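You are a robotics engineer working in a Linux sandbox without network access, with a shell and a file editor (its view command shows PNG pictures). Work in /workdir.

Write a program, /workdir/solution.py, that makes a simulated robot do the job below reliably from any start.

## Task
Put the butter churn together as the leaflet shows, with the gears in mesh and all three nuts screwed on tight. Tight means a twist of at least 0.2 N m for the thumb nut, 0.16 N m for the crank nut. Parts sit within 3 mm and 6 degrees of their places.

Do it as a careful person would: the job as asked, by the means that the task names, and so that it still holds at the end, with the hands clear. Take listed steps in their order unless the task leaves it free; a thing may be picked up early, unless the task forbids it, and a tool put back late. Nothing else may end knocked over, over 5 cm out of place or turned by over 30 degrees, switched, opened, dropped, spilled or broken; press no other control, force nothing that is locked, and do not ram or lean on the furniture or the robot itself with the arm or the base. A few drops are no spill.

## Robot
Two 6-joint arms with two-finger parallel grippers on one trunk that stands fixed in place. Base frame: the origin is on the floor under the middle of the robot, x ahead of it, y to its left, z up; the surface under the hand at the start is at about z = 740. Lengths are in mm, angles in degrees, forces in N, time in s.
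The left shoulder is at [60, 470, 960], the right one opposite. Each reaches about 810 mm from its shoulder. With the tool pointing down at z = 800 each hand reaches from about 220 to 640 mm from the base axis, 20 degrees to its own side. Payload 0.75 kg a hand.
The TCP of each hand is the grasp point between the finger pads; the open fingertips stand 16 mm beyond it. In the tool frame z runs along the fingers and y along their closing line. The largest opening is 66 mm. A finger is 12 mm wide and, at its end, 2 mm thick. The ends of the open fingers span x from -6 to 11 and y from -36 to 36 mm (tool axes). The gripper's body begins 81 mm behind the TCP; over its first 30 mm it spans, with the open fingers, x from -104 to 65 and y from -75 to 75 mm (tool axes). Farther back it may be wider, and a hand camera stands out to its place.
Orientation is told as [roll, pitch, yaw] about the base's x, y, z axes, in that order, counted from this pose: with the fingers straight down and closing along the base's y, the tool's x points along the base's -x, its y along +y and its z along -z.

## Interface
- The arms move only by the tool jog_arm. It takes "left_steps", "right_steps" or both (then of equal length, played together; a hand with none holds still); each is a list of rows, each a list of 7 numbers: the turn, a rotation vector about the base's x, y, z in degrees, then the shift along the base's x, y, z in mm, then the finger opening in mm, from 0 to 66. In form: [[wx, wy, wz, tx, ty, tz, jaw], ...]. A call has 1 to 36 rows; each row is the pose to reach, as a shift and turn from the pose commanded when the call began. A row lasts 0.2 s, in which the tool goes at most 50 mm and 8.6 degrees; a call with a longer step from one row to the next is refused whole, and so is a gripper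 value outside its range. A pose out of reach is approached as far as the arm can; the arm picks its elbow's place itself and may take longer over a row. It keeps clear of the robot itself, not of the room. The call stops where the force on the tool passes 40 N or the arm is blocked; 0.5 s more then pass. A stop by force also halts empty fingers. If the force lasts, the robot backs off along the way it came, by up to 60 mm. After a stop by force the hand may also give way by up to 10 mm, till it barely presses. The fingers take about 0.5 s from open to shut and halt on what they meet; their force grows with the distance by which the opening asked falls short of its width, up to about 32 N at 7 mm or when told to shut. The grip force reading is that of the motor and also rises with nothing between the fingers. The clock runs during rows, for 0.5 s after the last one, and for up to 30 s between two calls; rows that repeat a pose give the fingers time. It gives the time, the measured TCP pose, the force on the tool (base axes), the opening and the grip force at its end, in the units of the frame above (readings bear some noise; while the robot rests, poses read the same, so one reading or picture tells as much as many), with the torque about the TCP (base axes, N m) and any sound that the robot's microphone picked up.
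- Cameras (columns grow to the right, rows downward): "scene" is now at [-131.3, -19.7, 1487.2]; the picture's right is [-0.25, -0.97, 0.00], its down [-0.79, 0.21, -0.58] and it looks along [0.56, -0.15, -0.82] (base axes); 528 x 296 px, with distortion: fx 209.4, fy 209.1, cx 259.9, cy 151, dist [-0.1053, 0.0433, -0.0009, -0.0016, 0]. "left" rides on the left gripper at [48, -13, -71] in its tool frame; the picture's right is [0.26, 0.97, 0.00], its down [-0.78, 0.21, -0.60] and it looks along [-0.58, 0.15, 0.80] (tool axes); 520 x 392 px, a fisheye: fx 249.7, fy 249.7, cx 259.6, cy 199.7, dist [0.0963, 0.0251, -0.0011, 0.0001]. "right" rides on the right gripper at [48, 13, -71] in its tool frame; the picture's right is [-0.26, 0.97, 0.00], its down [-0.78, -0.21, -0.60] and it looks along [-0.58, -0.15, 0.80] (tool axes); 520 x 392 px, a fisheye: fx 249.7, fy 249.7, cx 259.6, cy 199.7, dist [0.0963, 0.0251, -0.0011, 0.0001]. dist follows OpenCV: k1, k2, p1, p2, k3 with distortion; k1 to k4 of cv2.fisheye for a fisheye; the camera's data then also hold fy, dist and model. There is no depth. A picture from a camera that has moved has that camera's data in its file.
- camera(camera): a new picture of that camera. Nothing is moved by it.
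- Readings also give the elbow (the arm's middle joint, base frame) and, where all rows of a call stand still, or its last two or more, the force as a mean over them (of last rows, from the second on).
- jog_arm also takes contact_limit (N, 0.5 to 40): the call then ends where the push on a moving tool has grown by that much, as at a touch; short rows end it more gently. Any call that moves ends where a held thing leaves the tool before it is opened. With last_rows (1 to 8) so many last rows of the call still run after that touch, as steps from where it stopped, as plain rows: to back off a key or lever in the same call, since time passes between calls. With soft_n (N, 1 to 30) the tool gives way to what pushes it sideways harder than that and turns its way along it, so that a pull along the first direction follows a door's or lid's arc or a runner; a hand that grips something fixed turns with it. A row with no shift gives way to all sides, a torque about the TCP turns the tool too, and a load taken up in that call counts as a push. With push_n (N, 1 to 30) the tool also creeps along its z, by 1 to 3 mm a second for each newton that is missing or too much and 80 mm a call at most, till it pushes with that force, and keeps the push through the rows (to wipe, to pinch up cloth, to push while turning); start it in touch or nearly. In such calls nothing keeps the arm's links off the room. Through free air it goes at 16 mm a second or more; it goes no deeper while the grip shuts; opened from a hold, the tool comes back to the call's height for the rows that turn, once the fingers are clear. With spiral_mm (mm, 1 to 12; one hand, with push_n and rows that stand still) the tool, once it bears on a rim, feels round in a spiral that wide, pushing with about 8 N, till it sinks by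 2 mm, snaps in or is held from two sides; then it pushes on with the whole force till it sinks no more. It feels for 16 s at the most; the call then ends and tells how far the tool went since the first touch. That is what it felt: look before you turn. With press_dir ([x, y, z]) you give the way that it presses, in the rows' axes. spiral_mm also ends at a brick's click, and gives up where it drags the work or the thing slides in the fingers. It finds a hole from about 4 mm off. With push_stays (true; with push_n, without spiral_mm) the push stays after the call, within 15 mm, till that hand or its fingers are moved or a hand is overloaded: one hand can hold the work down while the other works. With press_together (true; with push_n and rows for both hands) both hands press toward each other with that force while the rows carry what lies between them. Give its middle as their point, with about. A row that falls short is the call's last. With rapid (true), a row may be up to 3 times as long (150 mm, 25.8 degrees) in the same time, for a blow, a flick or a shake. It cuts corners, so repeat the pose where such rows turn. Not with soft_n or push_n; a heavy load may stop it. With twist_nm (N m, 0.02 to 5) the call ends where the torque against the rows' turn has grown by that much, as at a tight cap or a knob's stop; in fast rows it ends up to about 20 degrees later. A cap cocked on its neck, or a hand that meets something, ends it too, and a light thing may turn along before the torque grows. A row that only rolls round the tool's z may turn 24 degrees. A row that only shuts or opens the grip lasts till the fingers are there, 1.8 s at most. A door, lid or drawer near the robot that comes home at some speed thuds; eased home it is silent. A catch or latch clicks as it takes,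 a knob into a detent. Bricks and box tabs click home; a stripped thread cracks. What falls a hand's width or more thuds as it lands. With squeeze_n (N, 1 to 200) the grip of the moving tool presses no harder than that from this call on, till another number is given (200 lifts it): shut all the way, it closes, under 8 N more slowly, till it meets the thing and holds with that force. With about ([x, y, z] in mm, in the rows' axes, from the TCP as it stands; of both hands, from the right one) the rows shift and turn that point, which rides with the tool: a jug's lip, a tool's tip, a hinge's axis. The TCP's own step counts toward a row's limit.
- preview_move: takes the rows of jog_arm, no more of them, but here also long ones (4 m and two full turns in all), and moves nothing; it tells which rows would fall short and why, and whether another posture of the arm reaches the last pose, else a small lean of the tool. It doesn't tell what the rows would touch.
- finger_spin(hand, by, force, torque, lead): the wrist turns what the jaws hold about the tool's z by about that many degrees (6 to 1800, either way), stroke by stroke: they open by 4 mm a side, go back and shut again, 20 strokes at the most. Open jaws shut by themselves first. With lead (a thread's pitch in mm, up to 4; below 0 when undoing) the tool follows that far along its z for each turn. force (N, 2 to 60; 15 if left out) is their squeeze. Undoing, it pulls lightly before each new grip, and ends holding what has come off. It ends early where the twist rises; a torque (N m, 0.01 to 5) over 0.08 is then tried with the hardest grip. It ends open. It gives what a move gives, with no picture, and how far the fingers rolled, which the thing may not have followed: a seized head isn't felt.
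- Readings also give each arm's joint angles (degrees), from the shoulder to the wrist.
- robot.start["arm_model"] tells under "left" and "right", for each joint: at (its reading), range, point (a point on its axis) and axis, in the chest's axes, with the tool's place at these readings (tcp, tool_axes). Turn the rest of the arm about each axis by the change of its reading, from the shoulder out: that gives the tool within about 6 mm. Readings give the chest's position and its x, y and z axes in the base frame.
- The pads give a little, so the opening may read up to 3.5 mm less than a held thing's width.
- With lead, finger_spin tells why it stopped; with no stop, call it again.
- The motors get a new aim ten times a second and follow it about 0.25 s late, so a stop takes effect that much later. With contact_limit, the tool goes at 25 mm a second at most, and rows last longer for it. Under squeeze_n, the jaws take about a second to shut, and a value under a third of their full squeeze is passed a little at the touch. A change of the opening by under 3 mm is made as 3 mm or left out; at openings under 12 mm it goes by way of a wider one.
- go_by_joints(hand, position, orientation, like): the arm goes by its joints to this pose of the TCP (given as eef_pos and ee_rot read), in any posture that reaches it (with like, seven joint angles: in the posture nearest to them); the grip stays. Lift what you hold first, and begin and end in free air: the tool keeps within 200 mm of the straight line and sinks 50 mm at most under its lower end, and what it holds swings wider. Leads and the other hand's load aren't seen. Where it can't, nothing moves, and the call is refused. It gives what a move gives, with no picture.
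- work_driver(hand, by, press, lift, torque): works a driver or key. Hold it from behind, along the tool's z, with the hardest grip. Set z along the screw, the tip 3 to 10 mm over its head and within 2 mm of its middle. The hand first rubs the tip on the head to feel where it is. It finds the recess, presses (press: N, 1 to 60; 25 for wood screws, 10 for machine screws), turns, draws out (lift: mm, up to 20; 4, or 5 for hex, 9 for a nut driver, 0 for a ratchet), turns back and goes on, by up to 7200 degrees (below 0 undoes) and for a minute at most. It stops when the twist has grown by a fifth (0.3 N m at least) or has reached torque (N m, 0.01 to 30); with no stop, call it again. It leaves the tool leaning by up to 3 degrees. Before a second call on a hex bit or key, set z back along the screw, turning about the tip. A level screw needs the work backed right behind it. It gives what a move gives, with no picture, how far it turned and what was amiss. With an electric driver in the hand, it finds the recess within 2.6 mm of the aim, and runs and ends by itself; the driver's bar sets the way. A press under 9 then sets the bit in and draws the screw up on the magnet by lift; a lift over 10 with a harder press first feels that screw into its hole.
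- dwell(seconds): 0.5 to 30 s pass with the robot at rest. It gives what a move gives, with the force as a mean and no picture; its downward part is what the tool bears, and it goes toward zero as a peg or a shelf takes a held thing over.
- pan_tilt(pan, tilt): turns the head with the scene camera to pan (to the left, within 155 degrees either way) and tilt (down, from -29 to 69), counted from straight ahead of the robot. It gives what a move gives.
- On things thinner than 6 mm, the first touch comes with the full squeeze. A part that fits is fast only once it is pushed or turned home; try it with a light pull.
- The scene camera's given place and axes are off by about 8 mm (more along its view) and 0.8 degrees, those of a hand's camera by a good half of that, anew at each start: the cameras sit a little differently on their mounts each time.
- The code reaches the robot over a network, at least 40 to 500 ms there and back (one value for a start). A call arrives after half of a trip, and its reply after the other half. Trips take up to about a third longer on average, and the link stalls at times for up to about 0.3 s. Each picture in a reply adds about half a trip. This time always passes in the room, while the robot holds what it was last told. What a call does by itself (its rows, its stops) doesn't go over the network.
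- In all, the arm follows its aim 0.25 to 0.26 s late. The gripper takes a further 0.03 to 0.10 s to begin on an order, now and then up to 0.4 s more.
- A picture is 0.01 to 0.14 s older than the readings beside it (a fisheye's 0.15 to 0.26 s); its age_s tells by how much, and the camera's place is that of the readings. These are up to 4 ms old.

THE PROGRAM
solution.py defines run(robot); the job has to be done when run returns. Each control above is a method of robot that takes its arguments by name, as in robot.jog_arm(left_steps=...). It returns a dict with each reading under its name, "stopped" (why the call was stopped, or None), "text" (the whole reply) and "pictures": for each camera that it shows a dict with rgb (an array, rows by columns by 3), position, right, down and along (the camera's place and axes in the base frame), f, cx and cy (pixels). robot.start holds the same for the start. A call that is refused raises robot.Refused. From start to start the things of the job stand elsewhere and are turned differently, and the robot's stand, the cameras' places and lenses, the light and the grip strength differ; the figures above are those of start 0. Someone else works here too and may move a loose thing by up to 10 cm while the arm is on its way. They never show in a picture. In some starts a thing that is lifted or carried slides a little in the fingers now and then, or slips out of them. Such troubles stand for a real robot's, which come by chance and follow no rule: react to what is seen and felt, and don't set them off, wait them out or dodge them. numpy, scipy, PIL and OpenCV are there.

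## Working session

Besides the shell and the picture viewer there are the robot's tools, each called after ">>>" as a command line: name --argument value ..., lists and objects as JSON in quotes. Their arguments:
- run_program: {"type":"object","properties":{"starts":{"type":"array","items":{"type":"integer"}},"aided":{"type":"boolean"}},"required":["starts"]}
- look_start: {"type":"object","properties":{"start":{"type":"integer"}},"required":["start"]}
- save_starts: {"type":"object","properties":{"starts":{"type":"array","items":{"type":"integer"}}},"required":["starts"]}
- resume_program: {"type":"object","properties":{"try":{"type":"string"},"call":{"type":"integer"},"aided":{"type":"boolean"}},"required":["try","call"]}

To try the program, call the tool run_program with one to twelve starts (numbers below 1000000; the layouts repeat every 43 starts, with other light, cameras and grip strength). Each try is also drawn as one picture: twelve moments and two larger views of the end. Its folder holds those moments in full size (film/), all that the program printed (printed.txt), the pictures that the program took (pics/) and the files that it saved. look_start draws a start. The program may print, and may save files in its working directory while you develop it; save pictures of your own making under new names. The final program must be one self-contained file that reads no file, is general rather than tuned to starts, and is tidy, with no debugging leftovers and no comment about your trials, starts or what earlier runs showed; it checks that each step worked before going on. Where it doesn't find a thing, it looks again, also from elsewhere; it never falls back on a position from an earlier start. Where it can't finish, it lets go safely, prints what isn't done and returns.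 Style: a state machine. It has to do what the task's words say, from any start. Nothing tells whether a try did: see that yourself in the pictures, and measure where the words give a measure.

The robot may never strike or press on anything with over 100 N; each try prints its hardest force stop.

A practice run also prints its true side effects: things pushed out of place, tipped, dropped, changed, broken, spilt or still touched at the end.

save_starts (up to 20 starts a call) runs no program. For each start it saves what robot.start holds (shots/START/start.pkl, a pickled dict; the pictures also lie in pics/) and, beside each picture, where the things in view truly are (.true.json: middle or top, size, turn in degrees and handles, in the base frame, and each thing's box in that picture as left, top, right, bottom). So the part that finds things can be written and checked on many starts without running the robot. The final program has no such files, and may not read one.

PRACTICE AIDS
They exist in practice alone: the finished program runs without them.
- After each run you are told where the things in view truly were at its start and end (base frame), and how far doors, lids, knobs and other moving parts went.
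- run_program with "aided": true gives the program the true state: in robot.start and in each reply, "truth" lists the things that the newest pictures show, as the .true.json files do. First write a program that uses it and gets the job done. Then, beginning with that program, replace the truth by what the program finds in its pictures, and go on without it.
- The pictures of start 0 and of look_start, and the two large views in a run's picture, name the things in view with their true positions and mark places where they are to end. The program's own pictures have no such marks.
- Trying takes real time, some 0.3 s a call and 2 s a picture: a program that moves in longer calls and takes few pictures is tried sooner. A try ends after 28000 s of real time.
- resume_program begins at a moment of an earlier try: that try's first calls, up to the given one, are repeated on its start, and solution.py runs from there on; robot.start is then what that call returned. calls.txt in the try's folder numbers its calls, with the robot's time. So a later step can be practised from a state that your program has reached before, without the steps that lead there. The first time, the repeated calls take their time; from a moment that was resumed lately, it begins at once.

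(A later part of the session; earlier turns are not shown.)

```bash
cd /workdir; cat src/p4_arm.py; for f in lib hooks mk d1 d2 d3 d4 show; do echo "#### $f"; cat dev/$f.py; done
```

```text
# ---------------------------------------------------------------- arms

JOINTS = [0, 1, 3, 4, 5, 6]
FINE = [1, 3, 4]
DOWN = np.diag([-1.0, 1.0, -1.0])
PLAY = np.array([0.22, 0.6, 0.5, 0.15, 0.18, 0.35])
DROOP = np.array([0.0, 0.00127, 0.0015, 0.0, 0.0, 0.0])
REACH = 588.0
OPEN = 66.0


class Trouble(Exception):
    """A step did not work."""


def eased(count):
    """Shares of a way, row by row, that begin and end gently."""
    shares = np.arange(1, count + 1) / count
    return shares - 0.2 * np.sin(2 * np.pi * shares) / (2 * np.pi)


class Chain:
    """An arm's kinematics."""

    def __init__(self, model, chest):
        self.rest = np.array(model['at'])[JOINTS]
        self.limits = np.array(model['range'])[JOINTS]
        self.points = np.array(model['point'])[JOINTS] + chest
        self.axes = unit(np.array(model['axis'])[JOINTS])
        self.tool = pose(np.array(model['tcp']) + chest, Rotation.from_matrix(np.array(model['tool_axes']).T).as_matrix())
        self.shoulder, self.sense = self.points[1], np.sign(self.axes[0, 2])
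        self.hand = norm(self.tool[:3, 3] - self.points[4])

    def forward(self, joints):
        """The tool's pose, and a point and the direction of each joint's axis."""
        T, points, axes = np.eye(4), np.zeros((6, 3)), np.zeros((6, 3))
        for k, angle in enumerate(joints - self.rest):
            points[k], axes[k] = apply(T, self.points[k]), T[:3, :3] @ self.axes[k]
            R = turn(self.axes[k] * angle)
            T = T @ pose(self.points[k] - R @ self.points[k], R)
        return T @ self.tool, points, axes

    def slopes(self, joints, point=(0, 0, 0)):
        """The tool's pose, and how a point of the tool shifts and turns with each joint."""
        T, points, axes = self.forward(joints)
        return T, np.r_[np.radians(np.cross(axes, apply(T, point) - points)).T, axes.T]

    def load(self, joints):
        """The moment of the arm's own weight about each joint, in units of the hand's weight."""
        T, points, axes = self.forward(joints)
        masses = [(1, 0.6, (points[1] + points[2]) / 2), (2, 0.6, points[3]), (5, 1.0, (points[4] + T[:3, 3]) / 2)]
        return sum(-mass * np.cross(axes, place - points)[:, 2] * (np.arange(6) <= link) for link, mass, place in masses)

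    def wrist(self, T):
        return T[:3, 3] - self.hand * T[:3, 2]

    def inverse(self, goal, joints=None):
        if joints is None:
            heading = bearing(self.wrist(goal) - self.shoulder)
            joints = np.array([self.sense * heading, 30, 80, 0, 60, self.sense * wrap(heading - yaw_of(goal @ pose(axes=DOWN)))])
        for _ in range(30):
            T, J = self.slopes(joints)
            error = np.r_[goal[:3, 3] - T[:3, 3], turn_of(goal[:3, :3] @ T[:3, :3].T)]
            if np.abs(error).max() < 2e-3:
                break
            step = np.linalg.solve(J.T @ J + 1e-5 * np.eye(6), J.T @ error)
            joints = joints + step / max(1, np.abs(step).max() / 20)
        return joints


class Arm:
    """One arm with its camera. Poses are true ones: the readings put right by the calibration."""

    def __init__(self, robot, side):
        self.robot, self.side, start = robot, side, robot.start
        self.chain = Chain(start['arm_model'][side], np.array(start['chest position']))
        self.errors = np.zeros(8)
        self.take(start)
        self.aimed, self.sure, self.trail, self.jaw = self.joints, False, np.zeros(6), OPEN
        self.told_mount = inv(self.chain.forward(self.joints)[0]) @ Picture(start['pictures'][side]).told
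        self.mount, self.mounts, self.cargo = self.told_mount, [], None

    def take(self, reply):
        self.reply = reply
        read = {name: reply[f'{self.side}_{name}'] for name in ('eef_pos', 'ee_rot', 'joint angles', 'opening', 'ft_force')}
        axes = Rotation.from_euler('xyz', read['ee_rot'], degrees=True).as_matrix() @ DOWN
        self.joints = self.chain.inverse(pose(read['eef_pos'], axes), np.array(read['joint angles'])[JOINTS])
        self.opening, self.force = read['opening'], np.array(read['ft_force'])
        self.twist = float(axes[:, 2] @ reply[self.side + '_ft_torque'])

    def bent(self, joints, errors=None):
        """The links' true angles at these readings: each has an offset, and two give under the arm's weight."""
        errors = self.errors if errors is None else errors
        return joints + errors[:6] + np.r_[0, errors[6:], 0, 0, 0] * (self.chain.load(joints) - (0, 800, 350, 0, 0, 0)) / 1000

    @property
    def pose(self):
        return self.chain.forward(self.bent(self.joints))[0]

    def joints_for(self, goal, near=None):
        angles = self.chain.inverse(goal, None if near is None else near + self.errors[:6])
        return 2 * angles - self.errors[:6] - self.bent(angles - self.errors[:6])

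    def stretch(self, goal):
        return norm(self.chain.wrist(goal) - self.chain.shoulder)

    def axes(self, place, lean=0.0, roll=0.0):
        """Fingers down and leaning away from the shoulder; without roll the camera is on the shoulder's side."""
        heading = bearing(np.asarray(place) - self.chain.shoulder)
        return turn((0, 0, heading)) @ turn((0, -lean, 0)) @ turn((0, 0, roll)) @ DOWN

    # -- motion

    @property
    def slack(self):
        """How far each joint's aim lies beyond the one that would just hold it."""
        return self.aimed - self.aim(self.joints, 0)

    def aim(self, joints, slack):
        """The angles to command, so that the soft joints come to rest at these readings."""
        return joints - DROOP * self.chain.load(joints) - self.trail + slack

    def rows_for(self, aims):
        origin = self.chain.forward(self.aimed)[0]
        poses = [self.chain.forward(aim)[0] for aim in aims]
        return [[*map(float, turn_of(T[:3, :3] @ origin[:3, :3].T)), *map(float, (T - origin)[:3, 3]), self.jaw] for T in poses]

    @staticmethod
    def taken_up(slack, change):
        """The slack that each joint needs to make its change."""
        way = np.sign(change)
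        return np.where(way == 0, slack, way * np.clip(way * slack, PLAY, 1.35 * PLAY))

    def account(self, reply, aim):
        self.take(reply)
        if 'out of reach' in reply['text'] or 'would meet the robot' in reply['text']:
            reply['stopped'] = reply['stopped'] or 'out of reach'
        self.aimed = self.joints if reply['stopped'] else aim
        self.sure &= not reply['stopped']
        if self.cargo is not None and self.opening < self.cargo.grip.width * 0.6:
            raise Trouble(f'the {self.cargo.name} slipped out of the {self.side} hand')
        return reply

    def anchor(self):
        """In free air: commands a whole pose, so that the aim is known exactly."""
        aim = self.aim(self.joints, 0)
        T = self.chain.forward(aim)[0]
        angles = Rotation.from_matrix(T[:3, :3] @ DOWN).as_euler('xyz', degrees=True)
        self.sure = True
        self.account(self.robot.go_by_joints(hand=self.side, position=T[:3, 3].tolist(), orientation=angles.tolist()), aim)

    def way(self, goal):
        """Poses along the straight way to a goal, turning the way round that the last joint allows."""
        start, end = self.pose, self.joints_for(goal)
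        swing = goal[:3, :3] @ start[:3, :3].T
        expected = self.chain.sense * (end[0] - self.joints[0] - wrap(end[5]) + self.joints[5])
        yaw = expected + wrap(yaw_of(swing) - expected)
        tilt = turn_of(turn((0, 0, -yaw)) @ swing)
        count = int(max(norm((goal - start)[:3, 3]), 3 * abs(yaw), 3 * norm(tilt)) / 20) + 2
        return [pose(start[:3, 3] + share * (goal - start)[:3, 3], turn((0, 0, share * yaw)) @ turn(share * tilt) @ start[:3, :3])
                for share in np.linspace(0, 1, count)]

    def course(self, poses, places):
        """Joint readings and slacks at these fractional places along a list of poses."""
        path, slacks, joints, slack = [], [], self.joints, self.slack
        for place in places:
            k = min(int(place), len(poses) - 2)
            before, joints = joints, self.joints_for(between(poses[k], poses[k + 1], place - k), joints)
            way = np.sign(joints - before) * (np.abs(joints - before) > 0.05)
            slack = np.where(way == 0, slack, way * PLAY)
            path.append(joints)
            slacks.append(slack)
        return np.array(path), np.array(slacks)

    def play(self, path, slacks, hold=1, **options):
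        aims = [self.aim(joints, slack) for joints, slack in zip(path, slacks)]
        return self.account(self.robot.jog_arm(**{self.side + '_steps': self.rows_for(aims + aims[-1:] * hold)}, **options), aims[-1])

    def follow(self, poses, pace):
        """Goes along poses through free air, and learns how the joints trail their aims."""
        if max(map(self.stretch, poses[1:])) > max(REACH + 10, self.stretch(poses[0])):
            raise Trouble(f'the {self.side} hand cannot reach {np.round(poses[-1][:3, 3])}')
        steps = [step_of(inv(A) @ B) for A, B in zip(poses, poses[1:])]
        lengths = np.cumsum([0] + [max(norm(step[:3]), 5 * norm(step[3:]), 1e-3) for step in steps])
        legs = int(lengths[-1] / (27 * pace)) + 1
        for leg in range(legs):
            shares = (leg + eased(int(1.2 * lengths[-1] / legs / pace + 1.5))) / legs
            before = self.joints
            path, slacks = self.course(poses, np.interp(shares * lengths[-1], lengths, np.arange(len(poses))))
            reply = self.play(path, slacks, hold=2)
            if reply['stopped']:
                raise Trouble(f'the {self.side} arm was stopped: {reply["stopped"]}')
            slack, moved = self.slack, np.abs(self.joints - before) > 1.5
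            self.trail += np.where(moved, 0.5 * (slacks[-1] - slack), np.clip(slack, -1.35 * PLAY, 1.35 * PLAY) - slack)

    def travel(self, goal, pace=25.0):
        self.follow(self.way(goal), pace)

    def miss(self, goal, point):
        T = self.pose
        return np.r_[apply(goal, point) - apply(T, point), turn_of(goal[:3, :3] @ T[:3, :3].T)]

    def settle(self, goal, point=(0, 0, 0), within=(0.8, 1.5, 1.2), tries=8):
        """Creeps to a pose till a point of the tool is within (sideways, up or down, degrees) of its place."""
        rested = np.zeros(6, bool)
        for _ in range(tries):
            error = self.miss(goal, point)
            roll = error[3:] @ self.pose[:3, 2]
            if norm(error[3:] - roll * self.pose[:3, 2]) > within[2] or norm(error[:2]) > 3 + within[0]:
                change = self.joints_for(goal, self.joints) - self.joints
            elif abs(error[2]) > within[1] or norm(error[:2]) > within[0] or abs(roll) > within[2]:
                change = self.change_for(error[:3], point) + np.r_[np.zeros(5), roll * self.chain.sense]
                change *= (1, abs(error[2]) > within[1], 1, 1, 1, abs(roll) > within[2] / 2)
            else:
                return True
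            moving = np.abs(change) > 0.1
            slack = np.where(moving, self.taken_up(self.slack, change), self.slack * rested)
            self.shift(change * moving, slack)
            rested = ~moving
        return False

    def shift(self, change, slack, **options):
        """A small move of the joints, which ends with this slack."""
        count = int(np.abs(change + slack - self.slack).sum() / 4) + 1
        shares = np.arange(1, count + 1)[:, None] / count
        return self.play(self.joints + shares * change, self.slack + shares * (slack - self.slack), **options)

    def relax(self):
        """Stops pressing on whatever the hand touches."""
        self.shift(np.zeros(6), np.zeros(6))

    def change_for(self, shift, point):
        """Changes of the shoulder and wrist joints that shift a point of the tool."""
        change = np.zeros(6)
        change[FINE] = np.linalg.solve(self.chain.slopes(self.bent(self.joints), point)[1][:3, FINE], shift)
        return change

    def dip(self, shift, point):
        """Lowers a point of the tool from the shoulder, steering it with the wrist."""
        change = self.change_for(shift, point)
        slack = self.taken_up(self.slack, change * (np.abs(change) > 0.1))
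        shares = np.linspace(0, 1, 6)[1:, None] ** np.array([1, 1, 1, 0.01, 0.01, 1])
        return self.play(self.joints + shares * change, self.slack + shares * (slack - self.slack))

    def peck(self, shift, point, roll=0.0, lift=3.4):
        """Lifts off from the shoulder, and comes down again with the aim shifted."""
        change = self.change_for(shift, point) + np.r_[np.zeros(5), roll]
        path = [self.joints + share * change - np.r_[0, height * lift, 0, 0, 0, 0]
                for share, height in zip((0, 0, 0.5) + (1,) * 7, (0.5, 1, 1, 1, 1, 0.8, 0.6, 0.4, 0.2, 0))]
        return self.play(path, [self.slack] * len(path))

    def roll(self, angle, pace=20.0, **options):
        """Turns the tool about its own axis, clockwise as seen from behind."""
        T, count = self.chain.forward(self.aimed)[0], int(np.ceil(abs(angle) / pace))
        rows = [[*map(float, T[:3, 2] * angle * (k + 1) / count), 0.0, 0.0, 0.0, self.jaw] for k in range(count)]
        aim = self.chain.inverse(T @ upright(0, 0, 0, angle), self.aimed + np.r_[np.zeros(5), angle * self.chain.sense])
        return self.account(self.robot.jog_arm(**{self.side + '_steps': rows + rows[-1:]}, **options), aim)

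    def grip(self, opening, **options):
        self.jaw = float(np.clip(opening, 0, OPEN))
        self.play([self.joints], [self.slack], hold=2, **options)
        return self.opening

    # -- camera

    def snap(self, gauge=False):
        picture = Picture(self.robot.camera(camera=self.side)['pictures'][self.side])
        if gauge:
            self.gauge_mount(picture)
        picture.mask(finger_shape(round(self.opening, 1)), inv(self.mount))
        picture.joints, picture.tool = self.joints, self.pose
        picture.camera = picture.tool @ self.mount
        return picture

    def gauge_mount(self, picture):
        """Finds how the camera sits on the hand, from the outline of the fingers."""
        fingers, told = finger_shape(round(self.opening, 1)), inv(self.told_mount)
        doubt = carry_over(self.told_mount) @ spread(3.5, 3.5, 5, 0.25, 0.25, 0.25) @ carry_over(self.told_mount).T
        start, _ = hunt(picture, fingers, dark, told, doubt, edges=0.3)
        fit = Fit(picture, fingers, start, told, doubt, contour=True)
        self.mounts.append((fit.support, step_of(told @ inv(fit.pose))))
        best = max(support for support, _ in self.mounts)
        self.mount = self.told_mount @ nudge(np.median([step for support, step in self.mounts if support > best - 0.1], axis=0))


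ARM_DOUBT = spread(0.6, 0.6, 0.6, 0.15, 0.15, 0.15)


def calibrate(arms, sightings, marks):
    """Finds the arms' joint errors and the frame's places that best explain all sightings of the frame.

    A sighting is (arm, joints, fit, index of the frame's place); a mark is (x, y, yaw) of such a place.
    """
    deviation = np.r_[np.tile([3.0] * 6 + [1.0] * 2, len(arms)), np.tile([200.0, 200, 60], len(marks))]
    expected = np.r_[np.zeros(8 * len(arms)), np.ravel(marks)]
    state = np.r_[np.ravel([arm.errors for arm in arms]), np.ravel(marks)]
    for _ in range(6):
        weights, pull = np.diag(deviation ** -2), (expected - state) / deviation ** 2
        for arm, joints, fit, mark in sightings:
            index = np.r_[8 * arms.index(arm) + np.arange(8), 8 * len(arms) + 3 * mark + np.arange(3)]

            def misfit(values):
                camera = arm.chain.forward(arm.bent(joints, values[:8]))[0] @ arm.mount
                return step_of(inv(camera @ fit.pose) @ upright(values[8], values[9], TABLE, values[10]))
            error = misfit(state[index])
            J = np.array([misfit(state[index] + step) - error for step in 0.01 * np.eye(11)]).T / 0.01
            lever = carry_over(inv(fit.pose))
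            trust = np.linalg.inv(np.linalg.inv(fit.weights + 1e-4 * np.eye(6)) + lever @ ARM_DOUBT @ lever.T)
            fit.misfit = float(error @ trust @ error)
            trust = trust / np.sqrt(1 + fit.misfit / 20)
            weights[np.ix_(index, index)] += J.T @ trust @ J
            pull[index] -= J.T @ trust @ error
        state = state + np.linalg.solve(weights, pull)
    for k, arm in enumerate(arms):
        arm.errors = state[8 * k:8 * k + 8]
    return state[8 * len(arms):].reshape(-1, 3)
#### lib
# dev: loads the source modules into one namespace
import glob, pickle, os, sys, json
for _f in sorted(glob.glob('/workdir/src/p[1-6]*.py')): exec(compile(open(_f).read(), _f, 'exec'))
from PIL import Image, ImageDraw
np.set_printoptions(suppress=True, linewidth=200, precision=2)
def draw(pic, items, sc=2, box=None):
    im = Image.fromarray(pic.rgb).resize((pic.size[0]*sc, pic.size[1]*sc), Image.BICUBIC); d = ImageDraw.Draw(im)
    for uv, col in items:
        for u, v in (uv+.5)*sc-.5: d.rectangle((u-.5, v-.5, u+.5, v+.5), fill=col)
    if box is not None: im = im.crop([int(x*sc) for x in box])
    return im.rotate(180)
def grid(ims, cols, out='/workdir/pics/m.png'):
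    w = max(i.width for i in ims); h = max(i.height for i in ims)
    W = Image.new('RGB', (w*cols, h*((len(ims)+cols-1)//cols)))
    for k, i in enumerate(ims): W.paste(i, (w*(k % cols), h*(k//cols)))
    W.save(out)
def zoom(pic, uv, size=390, col='magenta', pad=12):
    m = (uv.min(0)+uv.max(0))/2; h = np.ptp(uv, axis=0).max()/2+pad; sc = int(np.ceil(size/2/h))
    return draw(pic, [(uv, col)] if col else [], sc, (*(m-h), *(m+h))).resize((size, size), Image.LANCZOS)
class Fake:
    def __init__(s, start): s.start = start
#### hooks
# ---------------------------------------------------------------- dev hooks
import pickle, time, traceback, base64, zlib, os
np.set_printoptions(suppress=True, linewidth=200, precision=2)
class Tap:
    """logs every call"""
    def __init__(s, robot, n=0):
        s.r = robot; s.start = robot.start; s.n = n; s.log = []; s.Refused = robot.Refused; s.truth = robot.start.get('truth'); s.time = robot.start.get('time_s')
    def __getattr__(s, name):
        if name.startswith('__') or name == 'r': raise AttributeError(name)
        def call(**kw):
            s.n += 1
            rep = getattr(s.r, name)(**kw)
            s.log.append(dict(n=s.n, name=name, kw=kw, rep={k: v for k, v in rep.items() if k != 'pictures'}))
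            if rep.get('truth'): s.truth = rep['truth']
            s.time = rep.get('time_s', s.time)
            return rep
        return call
    def __getstate__(s): return dict(n=s.n)
    def __setstate__(s, d): s.__dict__.update(d)
TRUE = {'frame': ('churn frame', (0.66, 0), 90), 'bridge': ('churn bridge', (-10, 0), 90), 'large gear': ('large gear', (0, 0), 90), 'small gear': ('small gear', (0, 0), 90),
        'first thumb nut': ('thumb nut', (0, 0), 0), 'second thumb nut': ('thumb nut', (0, 0), 0), 'crank nut': ('crank nut', (0, 0), 0), 'crank': ('crank', (3, 0), 0),
        'lid': ('churn lid', (0, 0), 0), 'jar': ('churn jar', (0, 0), 0), 'paddle': ('churn paddle', (0, 0), 0)}
def true_items(truth, name):
    return [t for t in (truth or []) if t['name'] == TRUE[name][0]]
def true_pose(truth, name, near=None):
    L = true_items(truth, name)
    if not L: return None
    t = L[-1] if name.startswith('second') else L[0]
    if near is not None: t = min(L, key=lambda t: norm(np.array(t['centre']) - near))
    _, c, dy = TRUE[name]
    return upright(t['centre'][0], t['centre'][1], t['foot_top_z'][0], t['yaw'] + dy) @ pose((-c[0], -c[1], 0))
def brief(T): return f'({T[0,3]:.1f},{T[1,3]:.1f},{T[2,3]:.1f} yaw {yaw_of(T):.1f} tilt {tilt_of(T):.1f})'
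def told(truth, name): return [(t['centre'][:2], t['foot_top_z'], t['yaw'], t['tilt']) for t in true_items(truth, name)]
def extra(r): return [l for l in r['text'].split('\n') if not l.startswith(('left_', 'right_', 'chest', 'head', 'time', 'left joints', 'right joints', 'stops so far'))]
def plain(x):
    if isinstance(x, Fit): return {k: v for k, v in x.__dict__.items() if k not in ('picture', 'points', 'directions', 'random')}
    return x
def dump_state(job):
    arms = {a.side: dict(errors=a.errors, mount=a.mount, mounts=a.mounts, aimed=a.aimed, sure=a.sure, trail=a.trail, jaw=a.jaw, told_mount=a.told_mount, chain=a.chain.__dict__, joints=a.joints, opening=a.opening) for a in (job.left, job.right)}
    keep = {k: v for k, v in job.__dict__.items() if k in getattr(job, 'SAVED', ())}
    return dict(n=job.robot.n, arms=arms, parts={k: {a: b for a, b in p.__dict__.items() if a not in ('shape', 'colour')} for k, p in job.parts.items()}, keep=keep,
                sightings=[(a.side, j, dict(pose=f.pose, weights=f.weights), m) for a, j, f, m in job.sightings], marks=job.marks)
def load_state(job, d):
    for side, v in d['arms'].items():
        a = getattr(job, side)
        for k, x in v.items():
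            if k == 'chain': a.chain.__dict__.update(x)
            elif k == 'slack': a.aimed = v['joints']; a.sure = False
            else: setattr(a, k, x)
    for k, v in d['parts'].items(): job.parts[k].__dict__.update(v)
    job.__dict__.update(d['keep']); job.marks = d['marks']; job.sightings = []
    for side, j, f, m in d['sightings']:
        g = Fit.__new__(Fit); g.__dict__.update(f); job.sightings.append((getattr(job, side), j, g, m))
    job.robot.n = d['n']
#### mk
# usage: mk.py "files" "steps" [run:state]
import sys, glob, pickle, base64, zlib, numpy as np
files=sorted(glob.glob('/workdir/src/p[1-4]*.py'))+['/workdir/dev/hooks.py']+['/workdir/dev/'+f+'.py' for f in sys.argv[1].split()]+['/workdir/dev/main1.py']
s='\n\n'.join(open(f).read() for f in files)
res=''
if len(sys.argv)>3:
    run,st=sys.argv[3].split(':'); L=pickle.load(open(f'/workdir/runs/{run}/log.pkl','rb')); d=L['states'][st]
    start=L['start']
    if 'pictures' not in start:
        start['pictures']=pickle.load(open('/workdir/shots/0/start.pkl','rb'))['pictures']
    for p in start['pictures'].values(): p['rgb']=np.zeros((4,4,3),np.uint8)
    d['start']=start
    res=base64.b64encode(zlib.compress(pickle.dumps(d))).decode(); print('resume',run,'at call',d['n'])
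s+=f'\nSTEPS={sys.argv[2].split()!r}\nRESUME={res!r}\n'
compile(s,'solution.py','exec'); open('/workdir/solution.py','w').write(s)
#### d1
from show import *
exec(open('hooks.py').read())
def survey_pics(run, side=None, all_=False):
    L=load_log(run); out=[]
    for s in L['shots']:
        if s['side']!='scene' and (all_ or not s['fits']) and side in (None,s['side']):
            p=load_pic(run,s['n']); p.mask(finger_shape(s['opening']),inv(s['mount'])); p.camera=s['camera']; p.n=s['n']; p.side=s['side']; p.truth=s['truth']; out.append(p)
    return out
def all_truth(run):
    T={}
    for s in load_log(run)['shots']:
        for t in s['truth'] or []: T[(t['name'],tuple(np.round(t['centre'][:2])))]=t
    return list(T.values())
def measure(p,shape,colour,expected,doubt,camera=ARM_DOUBT,search=True):
    T=inv(p.camera)@expected; lever=carry_over(inv(T)); doubt=doubt+lever@camera@lever.T
    start=hunt(p,shape,colour,T,doubt)[0] if search else T
    return Fit(p,shape,start,T,doubt)
#### d2
from d1 import *
import sys,time
P=churn_parts(); P['tray R']=Part('tray R',tray_shape(245,270,14),white,180); P['tray L']=Part('tray L',tray_shape(118,355,20),white,180)
YAWS={'jar':[0],'paddle':range(0,90,15),'lid':[0],'bridge':range(0,360,10),'first thumb nut':[0],'small gear':[0],'large gear':[0],'crank':range(0,360,10),'crank nut':[0],'tray R':range(0,180,6),'tray L':range(0,180,6)}
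def truths(T,name):
    if 'tray' in name: return [np.array(t['centre'][:2]) for t in T if 'tray' in t['name'] and (t['size'][0]>300)==(name[-1]=='L')]
    return [true_pose([t],name)[:2,3] for t in T if t['name']==TRUE[name][0]]
res=[]
for run in sys.argv[1].split():
    T=all_truth(run)
    for p in survey_pics(run):
        for name,yaws in YAWS.items():
            if (p.side=='left')!=(name in('jar','paddle','lid','tray L')): continue
            part=P[name]; step=6 if 'tray' in name else 3.5
            spots=np.mgrid[190:700:step,-620:620:step].reshape(2,-1).T
            seen=apply(inv(p.camera),np.c_[spots,np.full(len(spots),755)])
            spots=spots[p.shows(p.project(seen))&(np.linalg.norm(seen,axis=1)<520)]
            if part.colour and 'tray' not in name:
                spots=spots[p.sample(p.project(apply(inv(p.camera),np.c_[spots,np.full(len(spots),780 if name=='paddle' else 755)]))[:,None],p.tint(part.colour,4))[:,0]>0.1] if len(spots) else spots
            t=time.time(); found=sweep(p,part.shape,part.colour,spots,740 if 'tray' in name else 744,yaws,3); t=time.time()-t
            tr=truths(T,name); vis=[bool(len(spots)) and np.linalg.norm(spots-x,axis=1).min()<5 for x in tr]
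            for m,U in found:
                f=measure(p,part.shape,part.colour,U,spread(2.5,2.5,3,.3,.3,15 if 'gear' in name else 5)); S=p.camera@f.pose
                d=min(norm(S[:2,3]-x) for x in tr)
                res.append(dict(run=run,n=p.n,name=name,sweep=m,support=f.support,count=f.count,d=d,t=t,pose=S,vis=sum(vis),U=U,whole=len(outline(p,part.shape,f.pose,whole=True)[0])))
pickle.dump(res,open(sys.argv[2],'wb'))
#### d3
import pickle,numpy as np,sys
np.set_printoptions(suppress=True, linewidth=220, precision=2)
R=sum((pickle.load(open(f,'rb')) for f in sys.argv[1:]),[])
for name in dict.fromkeys(r['name'] for r in R):
    Q=[r for r in R if r['name']==name]; T=[r for r in Q if r['d']<18]; F=[r for r in Q if r['d']>=18]
    best={}
    for r in T: k=(r['run'],r['n'],round(r['pose'][0,3]/40),round(r['pose'][1,3]/40)); best[k]=max(best.get(k,r),r,key=lambda r:r['sweep'])
    T=list(best.values()); vis=sum({(r['run'],r['n']):r['vis'] for r in Q}.values())
    print(name,'t %.1f'%np.mean([r['t'] for r in Q]),'visible',vis,'true',len(T),'sweep',np.percentile([r['sweep'] for r in T],[0,10,50]),'supp',np.percentile([r['support'] for r in T],[0,10,50]),'| false',[(round(float(r['sweep']),2),round(r['support'],2),int(r['d'])) for r in sorted(F,key=lambda r:-r['sweep']*r['support'])[:5]])
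#### d4
from d1 import *
import sys,time
for run in sys.argv[1].split():
    T=all_truth(run); B=Bench(); L=load_log(run); m=[s for s in L['states']['gather']['marks']][0]
    B.move_churn(upright(m[0],m[1],TABLE,m[2])); B.frame.sure=True; t0=time.time()
    for p in survey_pics(run):
        t=time.time(); before={id(x):x.sure for x in B.trays+B.parts}; B.review(p); out=[]
        for x in B.trays+B.parts:
            if x.sure:
                tr=[np.array(t_['centre'][:2]) for t_ in T if 'tray' in t_['name'] and (t_['size'][0]>300)==(x is B.trays[1])] if x.name=='tray' else [true_pose([t_],x.name)[:2,3] for t_ in T if t_['name']==TRUE[x.name][0]]
                d=min(norm(x.pose[:2,3]-y) for y in tr)
                if d>30: out.append(f'WRONG {x.name} {np.round(x.pose[:2,3])}')
                elif not before[id(x)]: out.append('+'+x.name.replace(' thumb nut',''))
            elif before[id(x)]: out.append('-'+x.name)
        if out: print(run[4:],p.n,round(time.time()-t),' '.join(out))
    print(run,'missing',[x.name for x in B.trays+B.parts if not x.sure],round(time.time()-t0),'nuts apart',round(apart(B.parts[4].pose,B.parts[5].pose)) if B.parts[5].sure and B.parts[4].sure else None)
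#### show
# usage: show.py run cols size [zoom] calls...
from lib import *
import glob
_files={}
def load_pic(run,n,side=None):
    if run not in _files:
        calls=[e['n'] for e in load_log(run)['log'] if e['name']=='camera']
        fs=sorted(glob.glob(f'/workdir/runs/{run}/pics/*.json'),key=lambda f:int(os.path.basename(f).split('_')[0]))
        fs=[f[:-5] for f in fs if not f.endswith('.true.json')]
        _files[run]=dict(zip(calls,fs[-len(calls):]))
    f=_files[run][n]
    d=json.load(open(f+'.json')); d['rgb']=np.array(Image.open(f+'.png').convert('RGB')); return Picture(d)
def load_log(run): return pickle.load(open(f'/workdir/runs/{run}/log.pkl','rb'))
if __name__=='__main__':
    run,cols,size=sys.argv[1],int(sys.argv[2]),int(sys.argv[3]); L=load_log(run); S={s['n']:s for s in L['shots']}; ims=[]
    args=sys.argv[4:]
    if len(args)==1 and '-' in args[0]:
        a,b=args[0].split('-'); z=''.join(c for c in b if c.isalpha()); b=b.rstrip('zrZ'); args=[f'{n}{z}' for n in S if int(a)<=n<=int(b)]
    for a in args:
        n=int(a.rstrip('zrZ')); s=S[n]; p=load_pic(run,n,s['side']); F=[f for _,_,f in s['fits'] if 'pixels' in f]
        items=[]
        if 'r' not in a:
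            for f in F:
                good=(f['strength']>5)&(np.abs(f['offsets'])<.9); items+=[(f['pixels'][good],'magenta'),(f['pixels'][~good],'yellow')]
        if 'z' in a.lower():
            if F and 'z' in a: uv=F[0]['pixels']; m=(uv.min(0)+uv.max(0))/2; h=np.ptp(uv,axis=0).max()/2+15
            else: m=p.project(apply(inv(s['mount']),(0,0,20))); h=100
            im=draw(p,items,int(np.ceil(size/2/h)),(*(m-h),*(m+h))).resize((size,size),Image.LANCZOS)
        else: im=draw(p,items,2).resize((size,size*392//520),Image.LANCZOS)
        ImageDraw.Draw(im).text((3,3),str(n),fill='red'); ims.append(im)
    grid(ims,cols)
```

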